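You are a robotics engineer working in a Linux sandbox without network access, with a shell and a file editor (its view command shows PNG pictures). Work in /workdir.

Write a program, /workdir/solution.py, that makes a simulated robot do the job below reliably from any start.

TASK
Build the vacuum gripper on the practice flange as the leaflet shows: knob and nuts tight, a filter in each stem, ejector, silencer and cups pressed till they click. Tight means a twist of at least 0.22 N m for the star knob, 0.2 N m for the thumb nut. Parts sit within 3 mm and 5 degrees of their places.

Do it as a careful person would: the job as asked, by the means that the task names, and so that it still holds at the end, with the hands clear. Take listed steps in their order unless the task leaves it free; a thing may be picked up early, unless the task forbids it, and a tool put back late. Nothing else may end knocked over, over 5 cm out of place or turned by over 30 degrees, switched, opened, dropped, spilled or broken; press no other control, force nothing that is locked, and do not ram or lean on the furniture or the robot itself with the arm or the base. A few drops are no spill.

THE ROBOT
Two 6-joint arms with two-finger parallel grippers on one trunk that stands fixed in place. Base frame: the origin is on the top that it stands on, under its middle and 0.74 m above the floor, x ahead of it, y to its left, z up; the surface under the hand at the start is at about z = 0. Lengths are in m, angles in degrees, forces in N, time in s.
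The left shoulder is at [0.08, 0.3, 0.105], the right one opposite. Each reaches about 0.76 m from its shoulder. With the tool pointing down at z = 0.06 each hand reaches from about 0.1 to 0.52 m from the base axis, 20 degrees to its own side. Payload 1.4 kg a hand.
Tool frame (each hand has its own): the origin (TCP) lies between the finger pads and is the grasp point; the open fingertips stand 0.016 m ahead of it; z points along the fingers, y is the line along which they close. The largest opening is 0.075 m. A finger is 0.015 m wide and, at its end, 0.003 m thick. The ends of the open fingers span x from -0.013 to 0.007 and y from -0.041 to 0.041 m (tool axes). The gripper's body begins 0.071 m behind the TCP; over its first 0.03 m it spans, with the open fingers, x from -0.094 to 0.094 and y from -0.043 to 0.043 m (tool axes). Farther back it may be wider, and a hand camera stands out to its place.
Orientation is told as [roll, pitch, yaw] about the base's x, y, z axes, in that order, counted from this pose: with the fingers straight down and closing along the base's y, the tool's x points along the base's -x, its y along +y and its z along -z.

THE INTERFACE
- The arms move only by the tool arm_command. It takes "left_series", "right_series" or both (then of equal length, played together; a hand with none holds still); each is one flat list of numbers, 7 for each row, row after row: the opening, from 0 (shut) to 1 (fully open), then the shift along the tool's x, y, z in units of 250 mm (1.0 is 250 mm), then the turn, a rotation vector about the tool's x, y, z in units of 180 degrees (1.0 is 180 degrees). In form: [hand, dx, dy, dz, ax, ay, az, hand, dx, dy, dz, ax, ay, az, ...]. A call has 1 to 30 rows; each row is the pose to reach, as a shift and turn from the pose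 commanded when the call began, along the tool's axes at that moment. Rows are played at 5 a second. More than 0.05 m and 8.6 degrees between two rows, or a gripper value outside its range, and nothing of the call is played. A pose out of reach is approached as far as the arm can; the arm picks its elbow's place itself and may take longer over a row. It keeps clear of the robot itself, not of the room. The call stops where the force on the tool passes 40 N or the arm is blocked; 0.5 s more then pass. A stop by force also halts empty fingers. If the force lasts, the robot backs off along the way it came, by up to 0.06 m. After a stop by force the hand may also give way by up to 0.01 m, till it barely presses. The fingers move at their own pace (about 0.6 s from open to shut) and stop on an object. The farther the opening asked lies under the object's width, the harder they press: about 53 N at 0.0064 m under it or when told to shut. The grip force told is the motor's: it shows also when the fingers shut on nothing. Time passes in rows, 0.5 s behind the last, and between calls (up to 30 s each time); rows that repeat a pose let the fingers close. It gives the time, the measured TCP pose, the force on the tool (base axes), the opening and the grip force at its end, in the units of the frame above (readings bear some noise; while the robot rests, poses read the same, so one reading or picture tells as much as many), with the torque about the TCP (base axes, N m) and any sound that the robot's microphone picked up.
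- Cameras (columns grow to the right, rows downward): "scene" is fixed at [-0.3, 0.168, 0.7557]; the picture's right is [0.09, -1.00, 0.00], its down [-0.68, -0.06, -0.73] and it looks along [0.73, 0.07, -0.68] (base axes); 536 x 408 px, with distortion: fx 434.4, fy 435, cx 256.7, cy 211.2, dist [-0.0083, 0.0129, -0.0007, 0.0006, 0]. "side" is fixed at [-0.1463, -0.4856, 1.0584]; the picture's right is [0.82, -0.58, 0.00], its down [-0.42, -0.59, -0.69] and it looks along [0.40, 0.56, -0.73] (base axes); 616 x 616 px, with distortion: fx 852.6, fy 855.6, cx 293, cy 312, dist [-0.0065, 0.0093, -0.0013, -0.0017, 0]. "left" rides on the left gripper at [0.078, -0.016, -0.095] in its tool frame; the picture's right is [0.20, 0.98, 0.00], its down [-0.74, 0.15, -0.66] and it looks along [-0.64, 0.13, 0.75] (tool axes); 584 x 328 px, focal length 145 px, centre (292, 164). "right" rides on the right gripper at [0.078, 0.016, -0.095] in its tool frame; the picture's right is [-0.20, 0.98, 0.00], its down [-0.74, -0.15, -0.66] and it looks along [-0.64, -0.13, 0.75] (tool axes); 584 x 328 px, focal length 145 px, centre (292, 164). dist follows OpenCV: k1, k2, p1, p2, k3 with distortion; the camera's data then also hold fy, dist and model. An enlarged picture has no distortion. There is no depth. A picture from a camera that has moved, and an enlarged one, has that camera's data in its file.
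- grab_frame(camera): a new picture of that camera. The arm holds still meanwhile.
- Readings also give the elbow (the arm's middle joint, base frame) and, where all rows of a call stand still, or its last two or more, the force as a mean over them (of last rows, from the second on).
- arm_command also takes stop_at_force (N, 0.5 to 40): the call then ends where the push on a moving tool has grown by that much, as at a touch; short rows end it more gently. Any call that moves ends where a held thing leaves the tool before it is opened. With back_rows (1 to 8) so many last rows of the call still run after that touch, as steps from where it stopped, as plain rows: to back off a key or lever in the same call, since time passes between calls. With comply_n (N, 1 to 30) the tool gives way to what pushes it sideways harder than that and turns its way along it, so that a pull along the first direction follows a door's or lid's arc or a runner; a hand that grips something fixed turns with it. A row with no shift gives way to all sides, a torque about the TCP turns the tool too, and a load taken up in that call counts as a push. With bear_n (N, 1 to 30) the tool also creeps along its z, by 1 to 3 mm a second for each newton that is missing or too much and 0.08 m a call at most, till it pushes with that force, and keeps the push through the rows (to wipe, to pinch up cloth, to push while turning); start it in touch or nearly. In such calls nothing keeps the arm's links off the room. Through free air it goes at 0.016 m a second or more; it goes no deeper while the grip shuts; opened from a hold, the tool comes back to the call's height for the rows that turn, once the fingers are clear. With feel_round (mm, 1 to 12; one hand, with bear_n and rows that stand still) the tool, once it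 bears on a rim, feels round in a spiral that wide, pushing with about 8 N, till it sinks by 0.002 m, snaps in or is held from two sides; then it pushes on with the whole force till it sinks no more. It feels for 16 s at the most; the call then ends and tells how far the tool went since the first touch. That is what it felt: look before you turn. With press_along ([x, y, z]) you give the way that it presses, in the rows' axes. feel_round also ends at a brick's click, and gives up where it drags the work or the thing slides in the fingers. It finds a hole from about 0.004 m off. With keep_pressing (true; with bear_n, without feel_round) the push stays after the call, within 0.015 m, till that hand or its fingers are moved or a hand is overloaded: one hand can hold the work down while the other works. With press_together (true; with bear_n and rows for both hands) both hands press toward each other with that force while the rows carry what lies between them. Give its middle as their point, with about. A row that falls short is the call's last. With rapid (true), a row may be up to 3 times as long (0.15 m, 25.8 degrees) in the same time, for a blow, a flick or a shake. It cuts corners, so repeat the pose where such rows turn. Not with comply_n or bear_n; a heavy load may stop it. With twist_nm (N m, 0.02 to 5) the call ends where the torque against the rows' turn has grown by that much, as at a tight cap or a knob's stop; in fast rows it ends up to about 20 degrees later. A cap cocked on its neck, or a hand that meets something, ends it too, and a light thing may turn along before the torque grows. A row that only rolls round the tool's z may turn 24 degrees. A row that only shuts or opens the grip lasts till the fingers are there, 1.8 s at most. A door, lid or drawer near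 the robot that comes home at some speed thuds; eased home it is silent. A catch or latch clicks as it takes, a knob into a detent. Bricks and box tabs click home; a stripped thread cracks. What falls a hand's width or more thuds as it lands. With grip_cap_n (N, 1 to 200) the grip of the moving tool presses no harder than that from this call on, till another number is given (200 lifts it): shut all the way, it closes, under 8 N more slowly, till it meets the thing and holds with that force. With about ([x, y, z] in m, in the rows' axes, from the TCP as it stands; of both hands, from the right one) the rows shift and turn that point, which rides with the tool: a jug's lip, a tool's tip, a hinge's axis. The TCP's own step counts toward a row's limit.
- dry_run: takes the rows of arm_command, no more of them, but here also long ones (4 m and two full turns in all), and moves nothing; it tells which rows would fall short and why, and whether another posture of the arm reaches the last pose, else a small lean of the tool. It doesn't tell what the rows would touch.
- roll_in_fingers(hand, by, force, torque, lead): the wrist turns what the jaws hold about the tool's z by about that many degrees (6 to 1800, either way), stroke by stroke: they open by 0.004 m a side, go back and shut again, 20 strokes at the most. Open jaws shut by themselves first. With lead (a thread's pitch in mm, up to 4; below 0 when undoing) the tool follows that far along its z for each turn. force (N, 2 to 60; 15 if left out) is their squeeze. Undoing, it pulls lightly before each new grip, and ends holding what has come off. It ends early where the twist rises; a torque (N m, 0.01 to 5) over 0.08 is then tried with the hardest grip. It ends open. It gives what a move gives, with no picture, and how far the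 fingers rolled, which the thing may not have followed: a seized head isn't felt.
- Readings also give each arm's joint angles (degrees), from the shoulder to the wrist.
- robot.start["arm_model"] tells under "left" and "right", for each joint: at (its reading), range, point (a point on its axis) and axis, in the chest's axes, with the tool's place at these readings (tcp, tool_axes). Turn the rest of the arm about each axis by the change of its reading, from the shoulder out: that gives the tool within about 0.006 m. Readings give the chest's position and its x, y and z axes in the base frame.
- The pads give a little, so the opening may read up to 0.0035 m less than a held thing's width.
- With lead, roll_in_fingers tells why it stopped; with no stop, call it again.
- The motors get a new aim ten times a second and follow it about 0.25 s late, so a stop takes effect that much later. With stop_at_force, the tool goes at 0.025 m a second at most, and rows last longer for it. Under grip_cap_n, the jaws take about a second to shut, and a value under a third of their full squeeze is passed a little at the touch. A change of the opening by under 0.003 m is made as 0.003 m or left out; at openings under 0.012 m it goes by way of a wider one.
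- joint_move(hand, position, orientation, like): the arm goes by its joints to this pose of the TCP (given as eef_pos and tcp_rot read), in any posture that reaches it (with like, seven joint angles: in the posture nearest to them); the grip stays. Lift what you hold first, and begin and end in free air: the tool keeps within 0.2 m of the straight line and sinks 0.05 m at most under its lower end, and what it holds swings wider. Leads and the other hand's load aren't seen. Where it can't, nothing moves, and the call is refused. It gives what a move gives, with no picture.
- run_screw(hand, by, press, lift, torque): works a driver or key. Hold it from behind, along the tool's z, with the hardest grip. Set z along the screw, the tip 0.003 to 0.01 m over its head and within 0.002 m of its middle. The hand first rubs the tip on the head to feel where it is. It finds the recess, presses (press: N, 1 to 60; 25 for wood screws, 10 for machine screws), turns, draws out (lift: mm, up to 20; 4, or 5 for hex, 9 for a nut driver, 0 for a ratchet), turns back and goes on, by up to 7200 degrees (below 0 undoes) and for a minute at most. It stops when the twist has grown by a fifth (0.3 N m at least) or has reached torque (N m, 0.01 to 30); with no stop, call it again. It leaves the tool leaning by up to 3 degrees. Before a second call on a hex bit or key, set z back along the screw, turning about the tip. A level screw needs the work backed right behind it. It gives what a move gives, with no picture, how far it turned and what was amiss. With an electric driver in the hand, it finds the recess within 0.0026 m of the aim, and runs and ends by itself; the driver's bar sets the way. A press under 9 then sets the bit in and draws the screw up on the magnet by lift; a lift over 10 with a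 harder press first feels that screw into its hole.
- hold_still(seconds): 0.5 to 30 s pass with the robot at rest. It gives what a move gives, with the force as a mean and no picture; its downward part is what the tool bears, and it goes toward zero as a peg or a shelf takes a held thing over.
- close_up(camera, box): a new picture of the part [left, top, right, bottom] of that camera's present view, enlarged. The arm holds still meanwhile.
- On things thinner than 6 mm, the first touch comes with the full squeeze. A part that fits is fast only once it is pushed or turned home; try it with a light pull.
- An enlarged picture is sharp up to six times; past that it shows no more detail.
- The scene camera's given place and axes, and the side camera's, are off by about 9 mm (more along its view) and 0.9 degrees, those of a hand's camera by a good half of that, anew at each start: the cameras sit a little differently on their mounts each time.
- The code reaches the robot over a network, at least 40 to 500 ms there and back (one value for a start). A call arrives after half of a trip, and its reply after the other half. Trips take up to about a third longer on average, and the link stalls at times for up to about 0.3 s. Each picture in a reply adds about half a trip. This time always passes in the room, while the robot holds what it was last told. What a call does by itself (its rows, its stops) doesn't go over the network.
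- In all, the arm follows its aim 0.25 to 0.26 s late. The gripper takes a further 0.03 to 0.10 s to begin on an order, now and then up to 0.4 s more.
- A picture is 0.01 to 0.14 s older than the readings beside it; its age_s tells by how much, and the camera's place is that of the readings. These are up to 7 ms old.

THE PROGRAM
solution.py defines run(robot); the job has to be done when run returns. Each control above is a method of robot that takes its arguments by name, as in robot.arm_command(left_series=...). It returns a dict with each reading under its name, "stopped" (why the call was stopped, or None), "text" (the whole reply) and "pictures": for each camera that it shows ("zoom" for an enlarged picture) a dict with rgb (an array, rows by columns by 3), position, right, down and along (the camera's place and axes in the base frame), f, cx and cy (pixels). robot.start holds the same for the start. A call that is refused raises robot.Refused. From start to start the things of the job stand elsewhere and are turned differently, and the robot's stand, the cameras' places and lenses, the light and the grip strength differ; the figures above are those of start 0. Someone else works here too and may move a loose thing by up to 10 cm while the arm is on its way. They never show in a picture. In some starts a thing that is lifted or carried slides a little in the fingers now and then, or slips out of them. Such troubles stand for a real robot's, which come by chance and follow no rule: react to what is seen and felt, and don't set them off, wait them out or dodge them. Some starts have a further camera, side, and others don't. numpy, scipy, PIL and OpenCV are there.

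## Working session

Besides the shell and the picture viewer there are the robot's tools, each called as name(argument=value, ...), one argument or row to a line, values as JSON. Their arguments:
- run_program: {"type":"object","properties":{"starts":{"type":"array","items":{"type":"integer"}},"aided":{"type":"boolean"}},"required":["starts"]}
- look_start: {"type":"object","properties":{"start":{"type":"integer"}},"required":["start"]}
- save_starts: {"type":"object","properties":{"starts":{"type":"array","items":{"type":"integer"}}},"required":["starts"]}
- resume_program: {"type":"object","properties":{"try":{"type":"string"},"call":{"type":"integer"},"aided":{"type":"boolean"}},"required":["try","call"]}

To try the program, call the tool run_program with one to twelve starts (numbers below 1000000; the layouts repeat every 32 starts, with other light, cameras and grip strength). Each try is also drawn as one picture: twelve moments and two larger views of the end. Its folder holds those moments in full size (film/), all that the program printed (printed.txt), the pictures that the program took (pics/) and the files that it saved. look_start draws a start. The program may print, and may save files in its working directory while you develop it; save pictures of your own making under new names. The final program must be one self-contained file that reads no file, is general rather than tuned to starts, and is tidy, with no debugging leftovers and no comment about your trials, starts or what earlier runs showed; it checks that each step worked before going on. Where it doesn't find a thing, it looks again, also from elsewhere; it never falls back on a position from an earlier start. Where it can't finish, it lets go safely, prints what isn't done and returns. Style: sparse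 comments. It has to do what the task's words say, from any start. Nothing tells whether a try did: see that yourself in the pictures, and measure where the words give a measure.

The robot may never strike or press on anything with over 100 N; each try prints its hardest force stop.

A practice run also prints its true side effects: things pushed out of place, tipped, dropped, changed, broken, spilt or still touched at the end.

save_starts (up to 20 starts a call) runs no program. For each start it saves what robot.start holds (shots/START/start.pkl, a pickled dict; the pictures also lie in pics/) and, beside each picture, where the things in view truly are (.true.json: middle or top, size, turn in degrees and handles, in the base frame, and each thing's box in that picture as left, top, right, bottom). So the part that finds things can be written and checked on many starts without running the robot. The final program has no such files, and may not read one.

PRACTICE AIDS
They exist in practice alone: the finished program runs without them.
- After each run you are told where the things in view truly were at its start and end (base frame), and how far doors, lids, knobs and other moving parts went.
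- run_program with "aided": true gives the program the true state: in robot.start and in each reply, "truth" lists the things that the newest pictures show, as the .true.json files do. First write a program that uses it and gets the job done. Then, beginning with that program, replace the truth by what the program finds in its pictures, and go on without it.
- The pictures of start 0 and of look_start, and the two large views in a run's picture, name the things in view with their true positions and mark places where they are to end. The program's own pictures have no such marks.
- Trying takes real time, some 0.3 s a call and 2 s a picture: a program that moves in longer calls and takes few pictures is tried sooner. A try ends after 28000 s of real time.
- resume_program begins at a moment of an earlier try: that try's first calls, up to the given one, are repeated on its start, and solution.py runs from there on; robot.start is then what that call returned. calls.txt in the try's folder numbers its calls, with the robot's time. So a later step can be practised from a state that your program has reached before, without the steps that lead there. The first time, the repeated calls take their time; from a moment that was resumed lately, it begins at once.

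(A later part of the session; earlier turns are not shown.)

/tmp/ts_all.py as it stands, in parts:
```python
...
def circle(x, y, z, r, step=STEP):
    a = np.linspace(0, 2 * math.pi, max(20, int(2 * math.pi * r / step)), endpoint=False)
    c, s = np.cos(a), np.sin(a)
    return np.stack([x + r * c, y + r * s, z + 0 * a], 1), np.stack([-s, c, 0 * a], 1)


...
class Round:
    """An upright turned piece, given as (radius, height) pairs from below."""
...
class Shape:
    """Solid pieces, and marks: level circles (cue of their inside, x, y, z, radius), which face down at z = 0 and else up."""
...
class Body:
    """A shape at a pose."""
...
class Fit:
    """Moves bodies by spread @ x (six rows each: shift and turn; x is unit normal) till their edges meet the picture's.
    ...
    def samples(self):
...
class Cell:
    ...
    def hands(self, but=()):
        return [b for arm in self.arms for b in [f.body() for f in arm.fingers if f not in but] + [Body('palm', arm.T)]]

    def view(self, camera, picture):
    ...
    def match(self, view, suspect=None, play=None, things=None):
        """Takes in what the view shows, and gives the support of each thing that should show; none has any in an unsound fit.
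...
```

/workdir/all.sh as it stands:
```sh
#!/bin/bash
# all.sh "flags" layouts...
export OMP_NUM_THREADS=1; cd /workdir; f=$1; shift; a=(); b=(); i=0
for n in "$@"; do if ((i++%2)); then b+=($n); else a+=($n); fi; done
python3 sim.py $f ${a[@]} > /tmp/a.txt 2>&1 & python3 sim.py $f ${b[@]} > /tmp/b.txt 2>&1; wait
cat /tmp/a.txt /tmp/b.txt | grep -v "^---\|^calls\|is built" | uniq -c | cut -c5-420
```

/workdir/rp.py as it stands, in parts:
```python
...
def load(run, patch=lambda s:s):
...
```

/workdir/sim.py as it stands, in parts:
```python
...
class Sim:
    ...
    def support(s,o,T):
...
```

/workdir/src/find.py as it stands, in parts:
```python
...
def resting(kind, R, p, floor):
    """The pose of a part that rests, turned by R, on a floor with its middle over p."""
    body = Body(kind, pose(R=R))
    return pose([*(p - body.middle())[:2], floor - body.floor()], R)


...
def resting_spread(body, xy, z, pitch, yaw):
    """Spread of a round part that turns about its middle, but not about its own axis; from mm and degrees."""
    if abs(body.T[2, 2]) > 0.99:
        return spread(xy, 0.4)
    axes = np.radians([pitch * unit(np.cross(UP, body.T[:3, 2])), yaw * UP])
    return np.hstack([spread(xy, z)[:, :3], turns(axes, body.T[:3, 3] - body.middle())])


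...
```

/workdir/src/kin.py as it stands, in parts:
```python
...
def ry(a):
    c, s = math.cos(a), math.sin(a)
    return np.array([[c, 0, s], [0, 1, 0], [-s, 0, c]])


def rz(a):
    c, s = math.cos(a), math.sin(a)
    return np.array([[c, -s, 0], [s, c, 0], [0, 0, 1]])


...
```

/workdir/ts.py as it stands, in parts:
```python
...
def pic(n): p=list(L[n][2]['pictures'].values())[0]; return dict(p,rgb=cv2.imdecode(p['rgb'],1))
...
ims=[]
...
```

```bash
cd /workdir && cat sim.py rp.py ts.py; nproc
```

```text
"""Offline stand-in for the robot: sliced rendering, ideal contacts. python3 sim.py [mock] [slip] starts..."""
import sys, os, pickle, time, types, math, numpy as np, cv2
os.environ.setdefault('OMP_NUM_THREADS','1'); cv2.setNumThreads(1)
FILES=('kin','shapes','vision','world','room','arm','find','plan','skills','job','dbg')+tuple(os.environ.get('X','').split())
src=''.join(open(f'/workdir/src/{n}.py').read() for n in FILES)
allf=f'/tmp/all_{os.getpid()}.py'; open(allf,'w').write(src)
g={'__name__':'sol'}; exec(compile(src,allf,'exec'),g)
globals().update({k:v for k,v in g.items() if k not in('run','main','__name__','load','draw','note')})
lay=pickle.load(open('/workdir/lay.pkl','rb')); found=pickle.load(open('/workdir/found.pkl','rb'))
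COL={'dark':(48,48,50),'blue':(40,90,175),'green':(25,125,70),'yellow':(190,145,30),'wood':(170,120,70),'red':(190,30,30),'any':(135,130,125),
     'white':(240,238,236),'light':(190,188,170),'hole':(12,12,16),None:(50,50,52)}
TABLE=(196,195,188)
def slices(shape,kind):
    out=[]
    for s in shape.solids:
        zs=np.linspace(s.z0,s.z1,2+int((s.z1-s.z0)/(0.0004 if s.z1-s.z0<0.06 and not isinstance(s,Slab) else 0.001)))
        for z in zs:
            a=np.linspace(0,2*np.pi,28,endpoint=False)
            if isinstance(s,Round): r=np.interp(z,s.z,s.r); P=np.c_[s.x+r*np.cos(a),s.y+r*np.sin(a),z+0*a]
            elif isinstance(s,Slab):
                a=a+0.01; P=np.c_[s.centre[0]+np.sign(np.cos(a))*(s.half[0]-s.corner)+s.corner*np.cos(a),s.centre[1]+np.sign(np.sin(a))*(s.half[1]-s.corner)+s.corner*np.sin(a),z+0*a]
            else:
                x0,x1,y0,y1=(np.interp(z,s.z,q) for q in s.sides); P=np.repeat([[x0,y0,z],[x1,y0,z],[x1,y1,z],[x0,y1,z]],7,0)
            c=np.array(COL[s.cue] if s.cue or kind not in('stem','silencer','ejector') else COL['any'])*(1.0 if z==zs[-1] else 0.8)
            out.append((P,c,z))
    for k,(cue,P,_,_) in enumerate(shape.marks):
        if cue=='any' and kind!='keeper': continue
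        top=max(P[0,2],0.04 if kind=='stem' else 0)
        P=P[np.linspace(0,len(P)-1,28).astype(int)]; out.append((P,np.array((150,150,145) if cue=='any' else COL[cue]),top+1e-5*(k+1)))
    return np.array([o[0] for o in out]),np.array([o[1] for o in out]),np.array([o[2] for o in out])
SL={k:slices(v,k) for k,v in SHAPES.items() if k not in('wall','leaflet','plinth')}
class Obj:
    def __init__(s,kind,T): s.kind,s.T,s.seat,s.h,s.tight,s.click,s.shape=kind,T,None,0,0,False,SHAPES[kind]
    p=property(lambda s:s.T[:3,3])
class Refused(Exception): pass
class Hand: pass
def Tz(c,yaw,z): return pose([c[0],c[1],z],rz(math.radians(yaw)))
class Sim:
    Refused=Refused
    def __init__(s,n,mock,flags=()):
        s.rng=rng=np.random.default_rng(n); s.mock=mock; s.flags=flags; n%=32; s.t=0; s.events=[]; s.pics=0; s.worst={}
        L=lay[n]; st=s.st=pickle.load(open(f'/workdir/shots/{n}/start.pkl','rb')); s.objs=[]
        F=pose(L['flange'][:3,3]*[1,1,0],rz(yaw_of(L['flange']))); s.flange=Obj('flange',F); s.objs.append(s.flange)
        for t in L['things']:
            k={'gripper frame':'frame','keeper plate':'keeper','star knob':'knob','suction cup':'cup'}.get(t['name'])
            if k: s.objs.append(Obj(k,Tz(t['centre'],t['yaw'],0.012 if k=='keeper' else 0)))
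        rid=[t for t in L['things'] if t['name'] in('cup stem','filter')]; yaw=[t['yaw'] for t in rid if t['name']=='cup stem'][0]
        c=np.mean([t['centre'] for t in rid],0); T=Tz(c,yaw,0)@pose([0.024,0,0]); s.tray=Obj('tray',T); s.objs.append(s.tray)
        for k,at in POCKETS: s.objs.append(Obj(k,T@pose(np.array(at)*MM)))
        nuts=[T[:3,3] for k,T in found.get(n,[]) if k=='nut'] or [apply(F,p) for p in ({5:[(0.18,-0.15,0),(0.3,-0.16,0)],20:[(0.24,-0.16,0),(0.36,-0.13,0)]}[n])]
        for p in nuts: s.objs.append(Obj('nut',pose(p*[1,1,0])))
        s.seats=[(k,F@pose(np.array([x,y,FLANGE_TOP+z])*MM)) for k,pl,z in STEPS for x,y in pl]
        s.leaflet=pickle.load(open('/workdir/leaf.pkl','rb'))[n]
        e=0 if mock else 1; s.hands={}
        for h in SIDE:
            H=s.hands[h]=Hand(); H.name=h; H.cmd=pose(st[h+'_eef_pos'],rpy_to_R(st[h+'_tcp_rot'])); H.q=inverse(h,H.cmd); H.width=0.0749; H.held=None; H.force=np.zeros(3); H.twist=0; H.hook=None
            H.tool=Tool(h,H.cmd,H.q); x=rng.normal(size=30)*e; x[24:]=0; H.tool.correct(H.tool.first_spread()@x*0.8); H.T=H.tool.T
            H.mount=inv(H.cmd)@View(st['pictures'][h]).T; H.true_mount=nudged(H.mount,e*rng.normal(size=6)*np.diag(spread(3,3,0.35,0.35)))
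            H.sag=e*np.radians([0,0.6,0.4,0.3,0,0]); H.cmd=forward(h,H.q-H.sag)
        s.fixed={c:nudged(View(st['pictures'][c]).T,e*rng.normal(size=6)*np.diag(spread(5,5,0.5,0.5))) for c in('side','scene') if c in st['pictures']}
        s.start=s.reply(); s.start['pictures']={c:s.picture(c) for c in st['pictures']}
    def event(s,*a):
        s.events.append(f'[{g["SPY"].n+1}] '+' '.join(map(str,a))); g['note']('SIM',*a)
    def picture(s,cam,box=None):
        p=s.st['pictures'][cam]; h,w=p['rgb'].shape[:2]; f,cx,cy=p['f'],p['cx'],p['cy']
        if box: k=min(w/(box[2]-box[0]),h/(box[3]-box[1])); f,cx,cy=f*k,(cx-box[0])*k,(cy-box[1])*k
        if cam in s.hands: H=s.hands[cam]; told,T=forward(cam,H.q)@H.mount,H.T@H.true_mount
        else: told,T=View(p).T if False else pose(p['position'],np.array([p['right'],p['down'],p['along']]).T),s.fixed[cam]
        out=dict(position=told[:3,3],right=told[:3,0],down=told[:3,1],along=told[:3,2],f=f,cx=cx,cy=cy)
        if s.mock: out['rgb']=np.full((h,w,3),190,np.uint8); return out
        im=np.empty((2*h,2*w,3),np.uint8); im[:]=TABLE; back=inv(T); polys=[]
        bodies=[(o.kind,o.T) for o in s.objs]
        for H in s.hands.values(): bodies+=[('finger+',H.T@pose([0,H.width/2,0])),('finger-',H.T@pose([0,-H.width/2,0])),('palm',H.T)]
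        for kind,B in bodies:
            P,col,z=SL[kind]; C=apply(back@B,P); uv=(C[...,:2]/np.maximum(C[...,2:],1e-3)*f+[cx,cy])*2-0.5
            ok=(C[...,2].min(1)>0.01)&(uv.max(1)>0).all(1)&(uv.min(1)<[2*w,2*h]).all(1)
            hz=B[2,3]+z*B[2,2]
            mid=uv.mean(1,keepdims=True); d=uv-mid; uv=mid+d*np.maximum(0,1-0.5/(np.linalg.norm(d,axis=2,keepdims=True)+1e-6))
            polys+=[(hz[i],np.clip(uv[i]*16,-5e5,5e5).round().astype(np.int32),col[i].tolist()) for i in np.flatnonzero(ok)]
        for H in s.hands.values():
            if H.name==cam: continue
            for b in np.vstack(link_balls(H.name,H.q)):
                C=apply(back,b[:3])
                if C[2]>0.1: a=np.linspace(0,6.28,16)[:,None]; polys.append((b[2],np.clip((((C[:2]+0.85*b[3]*np.hstack([np.cos(a),np.sin(a)]))/C[2]*f+[cx,cy])*2-0.5)*16,-5e5,5e5).astype(np.int32),(70,70,72)))
        polys.sort(key=lambda p:p[0])
        for _,uv,c in polys: cv2.fillConvexPoly(im,uv,c,8,4)
        im=cv2.GaussianBlur(cv2.resize(im,(w,h),interpolation=cv2.INTER_AREA).astype(np.float32),(0,0),0.7)+s.rng.normal(0,2,(h,w,1)).astype(np.float32)
        out['rgb']=im.clip(0,255).astype(np.uint8); return out
    def joint_move(s,hand,**k): H=s.hands[hand]; H.cmd=forward(hand,H.q); return s.reply()
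    def grab_frame(s,camera): s.t+=0.4; s.pics+=1; return dict(pictures={camera:s.picture(camera)},text='',stopped=None)
    def close_up(s,camera,box): s.t+=0.4; s.pics+=1; return dict(pictures={'zoom':s.picture(camera,box)},text='',stopped=None)
    def reply(s,**k):
        r=dict(stopped=None,text='',clock=round(s.t,1),pictures={})
        for h,H in s.hands.items():
            T=forward(h,H.q); q=np.degrees(H.q); z=SIDE[h]
            r.update({h+'_eef_pos':T[:3,3].tolist(),h+'_tcp_rot':Rotation.from_matrix(T[:3,:3]@DOWN.T).as_euler('xyz',degrees=True).tolist(),
                      h+'_wrist_force':H.force.tolist(),h+'_wrist_torque':[0,0,H.twist+s.rng.normal()*0.05],h+'_gripper_width':H.width,h+'_gripper_force':0,
                      h+'_joint angles':[-z*q[0],q[1],0,q[2],q[3],90+z*q[4],z*q[5]]})
        r.update(k); return r
    def holes(s,o): return [(T,PARTS[k].entry,True) for k,T in s.seats if k==o.kind]+[(s.tray.T@pose(np.array(at)*MM),0.01,False) for k,at in POCKETS if k==o.kind]
    def support(s,o,T):
        for S,entry,final in s.holes(o):
            d=np.linalg.norm((T[:3,3]-S[:3,3])[:2])
            if o.seat is not None and np.allclose(S,o.seat):
                if T[2,3]>S[2,3]+entry+0.002: o.seat=None
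                else: return S[2,3]+o.h
            if d<0.02 and T[2,3]>S[2,3]-0.015:
                turn=abs(wrap(yaw_of(T)-yaw_of(S))); turn=min(turn,np.pi-turn) if o.kind=='keeper' else turn if o.kind=='frame' else 0
                if d<(0.004 if o.kind=='cup' else 0.0015) and turn<0.04 and lean_of(T)<0.1:
                    if T[2,3]<S[2,3]+entry: o.seat=S; o.h=PARTS[o.kind].rest if final else 0; o.final=final; return S[2,3]+o.h
                    return S[2,3]
                return S[2,3]+entry
        return min(-o.shape.bottom+(0.012 if o.kind=='keeper' and getattr(o,'rest',True) else 0),1)
    def place(s,H,q):
        H.q=q; H.tool.set_reading(forward(H.name,q),q); H.T=H.tool.T
    def row(s,H,cmd,grip,o_,last):
        qc=inverse(H.name,cmd)
        if qc is None or (qc<LOW-0.03).any() or (qc>HIGH+0.03).any(): s.event('out of reach',None if qc is None else np.degrees(qc).round()); return 'out of reach'
        H.cmd=cmd; fr=FRICTION; qc=qc+H.sag; before=H.T; qc=H.qf=qc if last else qc+0.3*np.clip(getattr(H,'qf',qc)-qc,-0.04,0.04)
        s.place(H,qc+np.clip(getattr(H,'free',H.q)-qc,-fr,fr)); H.free=H.q; H.force=np.zeros(3); o=H.held; stop=None; press=None
        if o:
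            T=H.T@H.local; pen=s.support(o,T)-T[2,3]
            if o.seat is not None and o.final and o.kind in THREADS:
                if o.h<PARTS[o.kind].rest-0.0005 and pen<-0.012: s.event('pulled on thread')
                d=-wrap(math.atan2(H.T[1,1],H.T[0,1])-math.atan2(before[1,1],before[0,1]))
                if o.h>0: o.h=max(0,o.h-d*THREADS[o.kind][0]/2/np.pi); H.twist=0.03
                elif d>0.01: o.tight=min(0.75,o.tight+d*0.8); H.twist=o.tight; stop='the torque grew' if o.tight>o_.get('twist_nm',9) else None
                elif d<-0.02: H.twist=0
            press=o
        else:
            pen=0; tip=apply(H.T,[0,0,0.013])
            for b in s.objs:
                if b.kind in SNAPS and b.seat is not None and H.width<2*b.shape.radius-0.008 and np.linalg.norm((tip-b.p)[:2])<0.008: pen=b.p[2]+b.shape.top-tip[2]; press=b
            tip=apply(H.T,HOOK); pen=max(pen,-tip[2]-0.001)
        if pen>0:
            H.force=np.array([0,0,pen*520]); q=inverse(H.name,raised(forward(H.name,H.q),pen*0.8)); T=H.T; s.place(H,q); H.T=raised(T,pen)
            if press and press.kind in SNAPS and press.seat is not None and press.final and not press.click and H.force[2]>14 and not (o and 'weak' in s.flags): press.click=True; s.heard='snap'
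        if o:
            o.T=H.T@H.local
            if o.seat is not None: o.T=pose([*o.seat[:2,3],o.seat[2,3]+o.h if o.kind in THREADS and o.h<PARTS[o.kind].rest else o.T[2,3]],o.T[:3,:3])
            if o.kind=='keeper' and o.T[2,3]>0.03: o.rest=False
            if 'slide' in s.flags and o.seat is None and s.rng.random()<0.004: H.local=nudged(H.local,np.r_[s.rng.normal()*0.002,0,0.002,0,s.rng.normal()*0.07,0]); s.event('(slide)',o.kind)
        want=grip*OPENING
        if o and want>PARTS[o.kind].width+0.001: s.drop(H)
        if not H.held:
            for b in s.objs:
                if b.kind in PARTS and want<PARTS[b.kind].width<=H.width+0.002:
                    tip=apply(H.T,[0,0,0.012]); L=apply(inv(H.T),[*b.p[:2],tip[2]])
                    if b.p[2]-0.004<min(apply(H.T,[[-0.0064,0,0.013],[0.0055,0,0.013]])[:,2])<b.p[2]+min(b.shape.top,0.04)-0.003 and abs(L[0])<0.012 and abs(L[1])<H.width/2 and not(b.kind in('frame','keeper','stem') and b.seat is not None and b.final and any(x.seat is not None and x.final and x.p[2]>b.p[2] and np.linalg.norm((x.p-b.p)[:2])<0.004 for x in s.objs)):
                        H.held=b; H.local=inv(H.T)@b.T; H.local[1,3]=0; want=PARTS[b.kind].width
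                        if b.kind in('frame','keeper'): c=H.local[:3,1 if b.kind=='frame' else 0]; H.local[:3,:3]=rot(np.cross(c,[0,np.sign(c[1]),0]))@H.local[:3,:3]
                        break
            H.width=want
        tip=apply(H.T,HOOK)
        if not H.held and H.width<0.003:
            if H.hook is None:
                for b in s.objs:
                    for k in(-1,1):
                        if b.kind=='keeper' and tip[2]<b.p[2]+0.004 and np.linalg.norm((apply(b.T,[0,k*0.05,0])-tip)[:2])<0.009: H.hook=(b,tip.copy())
            elif tip[2]>H.hook[0].p[2]+0.009: H.hook=None
            else:
                b,t0=H.hook; d=(b.p-tip)*[1,1,0]; far=np.linalg.norm(tip-t0)
                if np.linalg.norm(d)>0.06: b.T=pose(tip*[1,1,0]+0.06*unit(d)+UP*(b.p[2] if far<0.1 else 0),rz(math.atan2(d[1],d[0])+np.pi/2)); b.rest=b.p[2]>0.005
        s.watch(H,press)
        return stop
    def drop(s,H):
        o,H.held=H.held,None; z=s.support(o,o.T); H.twist=0
        if o.seat is not None: o.T=pose(o.seat[:3,3]+o.h*UP,o.seat[:3,:3] if o.kind in OBLONG else np.eye(3))
        else:
            if o.T[2,3]-z>0.006 or z>0.025: s.event('DROPPED',o.kind,show(o.T))
            o.T=pose([*o.p[:2],z],rz(yaw_of(o.T)))
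    def watch(s,H,but):
        other=[x for x in s.hands.values() if x is not H][0]
        furn=[Body('plinth',pose(foot(h)*[1,1,0])) for h in SIDE]+[Body('leaflet',s.flange.T@s.leaflet@LEAFLET),Body('wall',s.flange.T@WALL)]
        dummy=types.SimpleNamespace(hand=H.name); dummy.cell=types.SimpleNamespace(furniture=lambda:furn,arms=[types.SimpleNamespace(balls=lambda:np.vstack([*link_balls(other.name,other.q),placed(other.T,body_balls(other.name))]))])
        objs=[o for o in s.objs if o is not H.held and o is not but and not(H.hook and o is H.hook[0]) and not(H.width<0.003 and o.kind=='keeper' and np.linalg.norm(o.p-H.T[:3,3])<0.075)]
        room=Room(dummy,objs); names=[o.kind for o in objs+furn for _ in o.shape.solids]; names+=['robot']*(len(room.sizes)-len(names))
        fin=FINGER_BALLS+[0,H.width/2,0,0]; fin=placed(H.T,np.vstack([fin,fin*[1,-1,1,1]])); body=np.vstack([placed(H.T,body_balls(H.name)),link_balls(H.name,H.q)[1]])
        groups=[('finger',fin),('body',body)]
        if H.held and H.held.seat is None and all(np.linalg.norm((H.held.p-S[:3,3])[:2])>0.008 for S,_,_ in s.holes(H.held)): P=apply(H.held.T,H.held.shape.points); groups.append(('load',np.c_[P,0*P[:,0]]))
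        for what,B in groups:
            G=room.gaps(B).min(1); k=G.argmin()
            if G[k]<(0.004 if what=='body' else -0.0003):
                key=(what,names[k],int(s.t/15))
                if key not in s.worst: s.event('touch',what,names[k],'%.1f'%(G[k]*1e3),'held' if H.held else '',H.held and H.held.kind)
                s.worst[key]=1
        if (body[:,2]-body[:,3]).min()<0.002 and ('table',int(s.t/15)) not in s.worst: s.worst['table',int(s.t/15)]=1; s.event('touch body table')
    def arm_command(s,left_series=None,right_series=None,**o):
        H=s.hands['left' if left_series else 'right']; rows=np.array(left_series or right_series).reshape(-1,7); c0=H.cmd; last=c0; k=3 if o.get('rapid') else 1; s.heard=None
        assert 1<=len(rows)<=30 and (rows[:,0]>=0).all() and (rows[:,0]<=1).all()
        Ts=[c0@pose(r[1:4]*0.25,rot(r[4:]*np.pi)) for r in rows]
        for T in Ts:
            d=gap(last,T); last=T
            if np.linalg.norm(d[:3])>0.05*k or np.linalg.norm(d[3:])>math.radians(8.6)*k: raise Refused(f'row too long {d}')
        s.t+=0.8; stop=None; w=H.width
        for r,T in zip(rows,Ts):
            s.t+=0.2; stop=s.row(H,T,r[0],o,T is Ts[-1])
            if stop: H.cmd=forward(H.name,H.q); break
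        if abs(w-H.width)>0.002 and len(rows)<3: s.t+=0.5
        if 'move' in s.flags and not H.held and s.t>60:
            for b in s.objs:
                if b.kind in('cup','knob','nut','frame') and b.seat is None and not hasattr(b,'moved') and np.linalg.norm(b.p-H.T[:3,3])<0.09 and H.T[2,3]>0.05:
                    b.moved=1; room=Room(types.SimpleNamespace(hand='left',cell=types.SimpleNamespace(furniture=lambda:[],arms=[])),[x for x in s.objs if x is not b])
                    for _ in range(30):
                        T=pose(b.p+np.r_[s.rng.uniform(-0.07,0.07,2),0],b.T[:3,:3])
                        if room.clearance(apply(T,b.shape.points)).min()>0.03 and apply(inv(s.flange.T),T[:3,3])[1]>-0.22: b.T=T; s.event('(moved)',b.kind); break
        return s.reply(stopped=stop,heard=s.heard)
    def result(s):
        bad=[k for k,S in s.seats if not any(o.kind==k and o.seat is not None and np.allclose(o.seat,S) and o.h<0.001 and (k not in THREADS or o.tight>0.25) and (k not in SNAPS or o.click) for o in s.objs)]
        return bad
def mock_vision(sim):
    def match(cell,view,suspect=None,play=None,things=None):
        out={}
        for t in things or cell.in_view(view,0.3):
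            near=[o for o in sim.objs if o.kind==t.kind and np.linalg.norm(o.p-t.p)<0.015]
            out[t]=1.0*bool(near) if not things else 1.0
            if near:
                T=near[0].T; a=yaw_of(t.T)-yaw_of(T); a=round(a/np.pi)*np.pi if t.kind in OBLONG else a
                T=T@pose(R=rz(a)); t.local=T if t.parent is None else inv(t.parent.T)@T
        return out
    def cands(cell,view,kind,most=4):
        return [o.T for o in sim.objs if o.kind==kind and all(np.linalg.norm(o.p-t.p)>0.015 for t in cell.all(kind)) and view.free(view.project(o.p))]
    g['Cell'].match=match; g['candidates']=cands; g['confirm']=lambda cell,camera,kind,T: cell.add(kind,T.copy(),None,spread(1))
if __name__=='__main__':
    flags=[a for a in sys.argv[1:] if not a.isdigit()]
    for n in [int(a) for a in sys.argv[1:] if a.isdigit()]:
        d=f'/tmp/s/{n}'; os.system(f'rm -rf {d}; mkdir -p {d}'); os.chdir(d); t0=time.time()
        g['KEEP']='keep' in flags; sim=Sim(n,'mock' in flags,flags)
        if sim.mock: mock_vision(sim)
        g['find_leaflet']=lambda view,flange:(0.9,sim.leaflet)
        print(f'--- {n}',flush=True); g['run'](sim)
        N=open('notes.txt').read()
        print(f'{n}: sim {sim.t:.0f}s pics {sim.pics} aside {N.count("set aside")} drags {N.count("] drag [")} troubles {N.count("TROUBLE")} BAD {sim.result()}',sim.events[:12],flush=True)
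"""Replays a run from a checkpoint with its own solution.py; returns the module's globals for hooks."""
import sys, os, pickle, cv2, numpy as np, types, io
class End(BaseException): pass
def load(run, patch=lambda s:s):
    d=f'/workdir/runs/{run}'
    LOG={n:(nm,a,r) for n,nm,a,r in pickle.load(open(d+'/log.pkl','rb'))}
    os.makedirs('/tmp/rp/'+run,exist_ok=True); os.chdir('/tmp/rp/'+run)
    m=types.ModuleType('solution'); sys.modules['solution']=m; g=m.__dict__
    exec(compile(patch(open(d+'/solution.py').read()),'s','exec'),g)
    def rows(a): return len(a.get('left_series',a.get('right_series',[])))//7
    class Fake:
        Refused=RuntimeError; start={}
        def __getattr__(s,name):
            def call(**a):
                if g['SPY'].n+1 not in LOG: raise End
                nm,aa,r=LOG[g['SPY'].n+1]
                if nm!=name: print('diverged',g['SPY'].n+1,nm,name); raise End
                return dict(r,pictures={c:dict(p,rgb=cv2.imdecode(p['rgb'],1)) for c,p in r['pictures'].items()})
            return call
    def shake(n):
        if n not in LOG or LOG[n][0]!='arm_command': return False
        a=LOG[n][1]; s=np.array(a.get('left_series',a.get('right_series'))).reshape(-1,7)
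        if len(s)<11: return False
        d=np.diff(s[-11:,4:],axis=0); return ((d[:7]*d[1:8]).sum(1)<0).all()
    g['Arm'].off=lambda self,T: 1.0 if shake(g['SPY'].n+1) else 0.0
    g['SPY']=g['Spy'](Fake()); g['NOTES']=open('notes.txt','w'); g['KEEP']=False; g['T0']=0
    cks=sorted(int(f[3:-4]) for f in os.listdir(d) if f.startswith('ck_'))
    return g,LOG,cks
"""Offline test of the stray finder on logged drops: ts.py run [checkpoints]"""
import sys, os, re, pickle, time, types, cv2, numpy as np
src=''.join(open(f'/workdir/src/{n}.py').read() for n in 'kin shapes vision world room arm find plan skills job dbg'.split())
m=types.ModuleType('solution'); sys.modules['solution']=m; g=m.__dict__; open('/tmp/ts_all.py','w').write(src); exec(compile(src,'/tmp/ts_all.py','exec'),g)
run=sys.argv[1]; d=f'/workdir/runs/{run}'; L={n:(nm,a,r) for n,nm,a,r in pickle.load(open(d+'/log.pkl','rb'))}
os.makedirs('/tmp/ts',exist_ok=True); os.chdir('/tmp/ts'); g['SPY']=types.SimpleNamespace(n=0,clock=0); g['NOTES']=sys.stdout; g['KEEP']=False
def pic(n): p=list(L[n][2]['pictures'].values())[0]; return dict(p,rgb=cv2.imdecode(p['rgb'],1))
globals().update({k:g[k] for k in g if not k.startswith('__') and k not in('run','main','m')})
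ims=[]
for mm in re.finditer(r'\[(\d+) \d+\] DROPPED (\w+)',open(d+'/notes.txt').read()):
    n,kind=int(mm[1]),mm[2]
    if len(sys.argv)>2 and str(n) not in sys.argv[2:] and kind not in sys.argv[2:]: continue
    b=g['restore'](run,n); cell=b.cell; cams={c.name:c for c in [b.arm.camera]+cell.fixed}
    print('=====',n,kind,[(np.round(np.array(t['centre'])*1e3).tolist(),t.get('tilt')) for t in L[n+1][2]['truth'] if t['name'].endswith(kind)])
    views=[cell.view(cams[L[k][1]['camera']],pic(k)) for k in range(n+1,n+5) if L[k][0]!='arm_command']
    for v in views: cell.match(v); v.T=v.camera.T
    for v in views[1:]:
        print('      --',v.camera.name)
        for q in stray_patches(cell,v,kind):
            if True:
                cell.snap=lambda *a:v; f=identify(cell,v.camera,kind,q)
                if f is None or f.support[0]<0.6 or f.count[0]<45: continue
                q=f.bodies[0].middle()
                im=v.rgb[:,:,::-1].copy(); uv=f.samples()[0]
                for u,ok in zip(uv,getattr(f,'found',[0]*len(uv))): cv2.circle(im,tuple(int(x) for x in u*16),10,(0,255,255) if ok else (255,0,255),-1,cv2.LINE_AA,4)
                c=np.clip(v.project(q),0,[v.w,v.h]).astype(int); im=np.pad(im,((100,100),(100,100),(0,0)))[c[1]:c[1]+200,c[0]:c[0]+200].copy()
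                cv2.putText(im,f'{n} {kind[:4]} {v.camera.name} {f.support[0]:.2f}/{f.count[0]}',(2,12),0,0.4,(0,0,255),1); cv2.putText(im,'%.0f %.0f %.0f L%.0f'%(*q*1e3,np.degrees(lean_of(f.bodies[0].T))),(2,195),0,0.45,(255,0,0),1); ims.append(im)
while len(ims)%8: ims.append(0*ims[0])
if ims: cv2.imwrite('/workdir/v/m.png',np.vstack([np.hstack(ims[i:i+8]) for i in range(0,len(ims),8)]))
2
```

```bash
cd /workdir && time ./all.sh "mock" 0 1 2 3 6 12 14 22
```

```text
  1 0: sim 1242s pics 181 aside 3 drags 2 troubles 0 BAD [] ['[457] touch finger nut -0.5  None', '[463] touch finger nut -0.5  None', '[467] touch finger nut -0.5  None', '[471] touch finger nut -0.5  None', '[475] touch finger nut -0.5  None', '[481] touch finger nut -0.5  None', '[487] touch finger nut -0.5  None', '[491] touch finger nut -0.5  None']
  1 2: sim 1213s pics 184 aside 3 drags 2 troubles 0 BAD [] []
  1 6: sim 1122s pics 169 aside 1 drags 0 troubles 0 BAD [] []
  1 14: sim 1242s pics 186 aside 3 drags 2 troubles 0 BAD [] ['[51] touch body table']
  1 1: sim 1268s pics 190 aside 5 drags 2 troubles 0 BAD [] []
  1 3: sim 1144s pics 172 aside 0 drags 0 troubles 0 BAD [] ['[387] touch finger nut -0.3  None', '[391] touch finger nut -0.3  None']
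  1 12: sim 1232s pics 187 aside 3 drags 2 troubles 0 BAD [] ['[95] touch load flange -0.9 held frame', '[457] touch finger nut -0.4  None', '[461] touch finger nut -0.6  None', '[465] touch finger nut -0.6  None', '[469] touch finger nut -0.6  None', '[475] touch finger nut -0.6  None', '[481] touch finger nut -0.6  None', '[485] touch finger nut -0.6  None']
  8 cup: no cup can be brought to its place
  1 Giving up: the cup could not be fitted. Not fitted: cup.
  1 22: sim 1183s pics 168 aside 1 drags 2 troubles 8 BAD ['cup'] []
real	2m58.364s
user	5m8.488s
sys	0m0.532s
```

```bash
cd /workdir && rm -f v/*.png; python3 ts.py 045_start76 silencer ejector 2>&1 | grep -v "look" | head -60; ls runs | tail -8
```

```text
===== 78 silencer []
      -- left
[78 0]    patch silencer [300.  22.  15.] 0.61
[78 0]      guess 0.93/101 25 [300.18  19.08  16.9 ] lean 83 yaw 102
[78 0]      guess 0.56/101 -4 [298.04  19.86  22.65] lean 90 yaw 100
[78 0]      guess 0.55/102 -5 [297.68  21.77  22.63] lean 89 yaw 100
      -- side
[78 0]    patch silencer [298.  42.  15.] 0.29
[78 0]      guess 0.63/52 -2 [278.5   18.35  34.99] lean 0 yaw 0
[78 0]      guess 0.63/52 2 [284.12  24.97  25.08] lean 0 yaw 0
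[78 0]      guess 0.63/51 1 [278.48  18.32  35.  ] lean 0 yaw 0
      -- scene
[78 0]    patch silencer [306.  22.  15.] 0.67
[78 0]      guess 0.91/97 22 [303.24  20.    18.13] lean 80 yaw 108
[78 0]      guess 0.71/99 11 [299.1   20.23  22.81] lean 91 yaw 98
[78 0]      guess 0.59/100 -1 [298.95  20.93  22.86] lean 89 yaw 101
===== 180 ejector []
      -- left
[180 0]    patch ejector [324.   4.  15.] 0.58
[180 0]      guess 0.78/151 15 [320.51   7.67  21.66] lean 89 yaw 101
[180 0]      guess 0.69/151 13 [319.31   8.57  24.19] lean 88 yaw 101
[180 0]      guess 0.32/146 -42 [319.35  11.15  24.86] lean 90 yaw -83
      -- side
      -- scene
[180 0]    patch ejector [330.   6.  15.] 0.55
[180 0]      guess 0.68/148 0 [323.26   7.37  21.86] lean 88 yaw 103
[180 0]      guess 0.62/147 3 [320.28   8.03  24.91] lean 89 yaw 103
[180 0]      guess 0.61/135 1 [320.14   8.    24.92] lean 89 yaw 102
044_start14
044_start22
044_start27
044_start46
044_start88
044_start94
045_start76
045_start84
```

```bash
cd /workdir && cat > /tmp/c.py <<'E'
import pickle,cv2,numpy as np
out=[]
for run,n in (('045_start76',78),('045_start76',180)):
    L={k:(nm,a,r) for k,nm,a,r in pickle.load(open(f'/workdir/runs/{run}/log.pkl','rb'))}
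    p=list(L[n+2][2]['pictures'].values())[0]; im=cv2.imdecode(p['rgb'],1)[:,:,::-1]
    out.append(im)
cv2.imwrite('/workdir/v/a.png',cv2.resize(np.vstack(out),None,fx=1.6,fy=1.6,interpolation=cv2.INTER_CUBIC))
E
python3 /tmp/c.py
```

```text
(no output)
```

View /workdir/v/a.png

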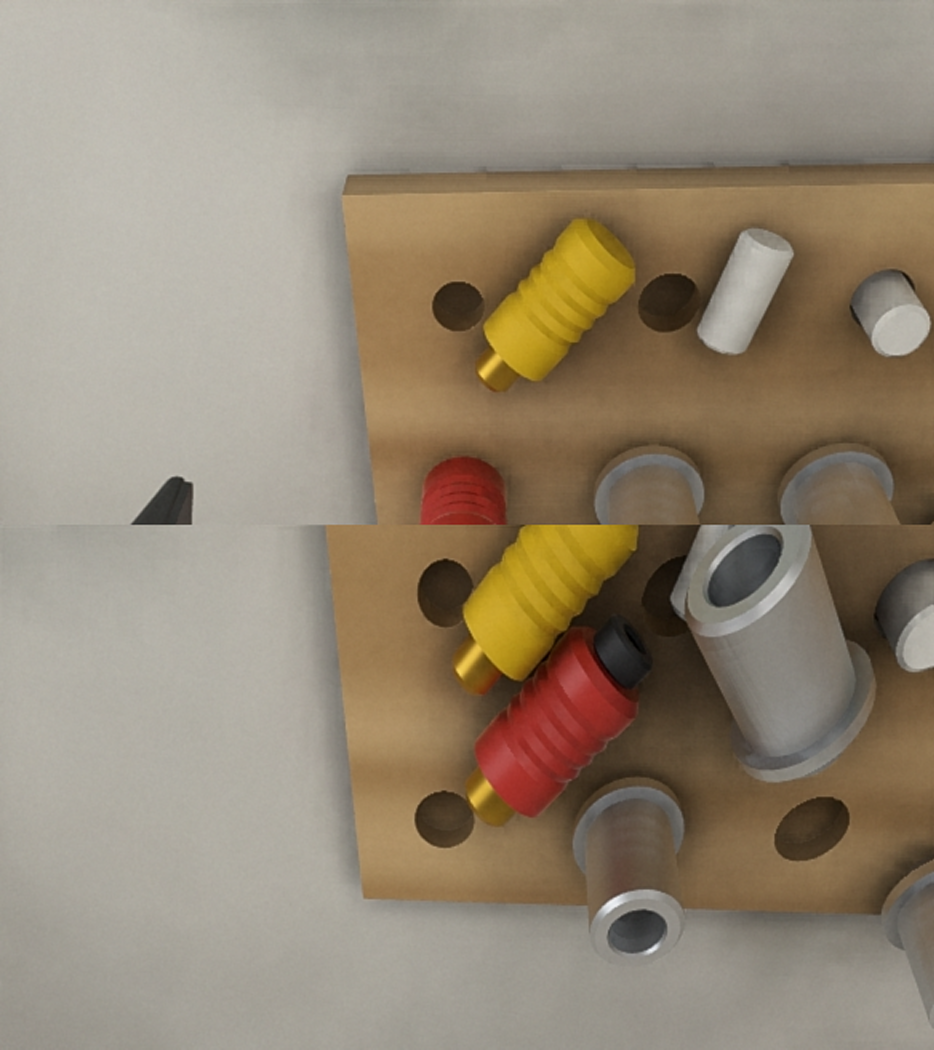

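```bash
cd /workdir && cat > /tmp/prof.py <<'E'
import sys; sys.argv=['ts.py','045_start76','none']
exec(open('/workdir/ts.py').read())
import itertools
for n,kind,p0 in ((78,'silencer',[0.299,0.020,0.023]),(180,'ejector',[0.320,0.008,0.025])):
    b=g['restore'](run,n); cell=b.cell; cams={c.name:c for c in [b.arm.camera]+cell.fixed}
    g['NOTES']=open('/dev/null','w')
    views=[cell.view(cams[L[k][1]['camera']],pic(k)) for k in range(n+1,n+5) if L[k][0]!='arm_command']
    for v in views: cell.match(v); v.T=v.camera.T
    vs=[views[1],views[3]]
    others=[t.body() for t in cell.things]+cell.hands()
    res=[]
    for r,Lb,Lp,rp in itertools.product((-0.8,-0.4,0),(-2.5,-1.5,-0.7,0),(6,7,8,9,10),(-0.5,0)):
        if kind=='silencer': S=Shape([Round('yellow',[(4.3+rp,-Lp),(5+rp,0.8-Lp),(5+rp,0)]),Round('yellow',[(9+r,0),(9+r,29.8+Lb),(7+r,32+Lb)])])
        else: S=Shape([Round('yellow',[(5.3+rp,-Lp),(6+rp,0.8-Lp),(6+rp,0)]),Round('red',[(11+r,0),(11+r,29.3+Lb),(9+r,31.5+Lb)]),Round('dark',[(6.4,31.5+Lb),(6.4,36.8+Lb),(5.4,37.8+Lb)])])
        g['SHAPES'][kind]=S; sc=[]
        for v in vs:
            body=Body(kind,resting(kind,rz(math.radians(100))@ry(math.pi/2),np.array(p0),0.014))
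            f=Fit(v,[body],resting_spread(body,2,0.3,0.7,4),others); sc.append(f.support[0])
        res.append((round(sum(sc),2),np.round(sc,2).tolist(),r,Lb,Lp,rp))
    print(kind); [print(x) for x in sorted(res)[::-1][:8]]
E
time python3 /tmp/prof.py
```

```text
silencer
(np.float64(1.82), [0.9, 0.93], -0.4, -1.5, 9, 0)
(np.float64(1.82), [0.9, 0.92], -0.4, -0.7, 9, -0.5)
(np.float64(1.81), [0.91, 0.9], -0.4, -1.5, 9, -0.5)
(np.float64(1.8), [0.87, 0.94], -0.4, 0, 8, 0)
(np.float64(1.78), [0.89, 0.89], -0.4, -0.7, 8, 0)
(np.float64(1.76), [0.87, 0.9], -0.4, -0.7, 9, 0)
(np.float64(1.75), [0.81, 0.94], -0.4, 0, 8, -0.5)
(np.float64(1.73), [0.87, 0.86], 0, -0.7, 8, 0)
ejector
(np.float64(1.5), [0.78, 0.72], -0.4, -0.7, 9, 0)
(np.float64(1.49), [0.79, 0.7], -0.4, -0.7, 10, 0)
(np.float64(1.49), [0.77, 0.72], -0.4, 0, 9, 0)
(np.float64(1.44), [0.71, 0.73], -0.8, 0, 9, 0)
(np.float64(1.42), [0.76, 0.67], -0.4, -0.7, 10, -0.5)
(np.float64(1.42), [0.76, 0.66], -0.4, 0, 10, 0)
(np.float64(1.4), [0.74, 0.66], -0.4, 0, 10, -0.5)
(np.float64(1.39), [0.71, 0.67], 0, -0.7, 10, 0)
real	0m12.172s
user	0m13.468s
sys	0m0.263s
```

```bash
cd /workdir && cat > /tmp/prof.py <<'E'
import sys; sys.argv=['ts.py','045_start76','none']
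exec(open('/workdir/ts.py').read())
import itertools
for n,kind,p0 in ((78,'silencer',[0.299,0.020,0.023]),(180,'ejector',[0.320,0.008,0.025])):
    b=g['restore'](run,n); cell=b.cell; cams={c.name:c for c in [b.arm.camera]+cell.fixed}
    g['NOTES']=open('/dev/null','w')
    views=[cell.view(cams[L[k][1]['camera']],pic(k)) for k in range(n+1,n+5) if L[k][0]!='arm_command']
    for v in views: cell.match(v); v.T=v.camera.T
    vs=[views[1],views[3]]
    others=[t.body() for t in cell.things]+cell.hands()
    res=[]
    for r,d,a,Lb,Lp in itertools.product((-0.3,0),(0.3,0.6,0.9),(7,10),(-1,0),(7,8,9,10)):
        R=(9 if kind=='silencer' else 11)+r; mid=[(R,0),(R,a),(R-d,a+1),(R-d,23),(R,24)]
        if kind=='silencer': S=Shape([Round('yellow',[(4.3,-Lp),(5,0.8-Lp),(5,0)]),Round('yellow',mid+[(R,29.8+Lb),(R-2,32+Lb)])])
        else: S=Shape([Round('yellow',[(5.3,-Lp),(6,0.8-Lp),(6,0)]),Round('red',mid+[(R,29.3+Lb),(R-2,31.5+Lb)]),Round('dark',[(6.4,31.5+Lb),(6.4,36.8+Lb),(5.4,37.8+Lb)])])
        g['SHAPES'][kind]=S; sc=[]; fs=[]
        for v in vs:
            body=Body(kind,resting(kind,rz(math.radians(100))@ry(math.pi/2),np.array(p0),0.014))
            f=Fit(v,[body],resting_spread(body,2,0.3,0.7,4),others); sc.append(f.support[0]); fs.append(f)
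        res.append((round(sum(sc),2),np.round(sc,2).tolist(),r,d,a,Lb,Lp,fs))
    res.sort(key=lambda x:-x[0]); print(kind); [print(x[:-1]) for x in res[:8]]
    for f,v in zip(res[0][-1],vs):
        im=cv2.resize(v.rgb[:,:,::-1].copy(),None,fx=3,fy=3,interpolation=cv2.INTER_CUBIC); uv=f.samples()[0]
        for u,ok in zip(uv,f.found): cv2.circle(im,tuple(int(x) for x in (u*3+1)*16),16,(0,255,0) if ok else (255,0,255),-1,cv2.LINE_AA,4)
        c=(uv.mean(0)*3).astype(int); ims.append(np.pad(im,((220,220),(220,220),(0,0)))[c[1]:c[1]+440,c[0]:c[0]+440])
cv2.imwrite('/workdir/v/a.png',np.vstack([np.hstack(ims[:2]),np.hstack(ims[2:])]))
E
time python3 /tmp/prof.py
```

```text
silencer
(np.float64(1.87), [0.97, 0.9], 0, 0.6, 7, -1, 9)
(np.float64(1.85), [0.95, 0.9], 0, 0.3, 7, -1, 9)
(np.float64(1.82), [0.92, 0.9], 0, 0.3, 7, -1, 8)
(np.float64(1.81), [0.93, 0.88], 0, 0.6, 7, -1, 8)
(np.float64(1.79), [0.9, 0.9], -0.3, 0.3, 7, -1, 9)
(np.float64(1.78), [0.88, 0.9], 0, 0.9, 7, -1, 9)
(np.float64(1.76), [0.88, 0.88], -0.3, 0.3, 10, -1, 9)
(np.float64(1.74), [0.86, 0.88], -0.3, 0.3, 7, -1, 8)
ejector
(np.float64(1.54), [0.82, 0.72], 0, 0.9, 7, -1, 10)
(np.float64(1.53), [0.83, 0.7], 0, 0.6, 7, -1, 10)
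(np.float64(1.51), [0.81, 0.7], -0.3, 0.3, 7, -1, 10)
(np.float64(1.5), [0.78, 0.72], -0.3, 0.3, 7, 0, 9)
(np.float64(1.5), [0.78, 0.71], 0, 0.9, 7, 0, 9)
(np.float64(1.49), [0.78, 0.71], -0.3, 0.6, 7, -1, 10)
(np.float64(1.49), [0.78, 0.72], 0, 0.3, 7, -1, 10)
(np.float64(1.49), [0.78, 0.71], 0, 0.6, 7, 0, 9)
real	0m13.356s
user	0m14.486s
sys	0m0.297s
```

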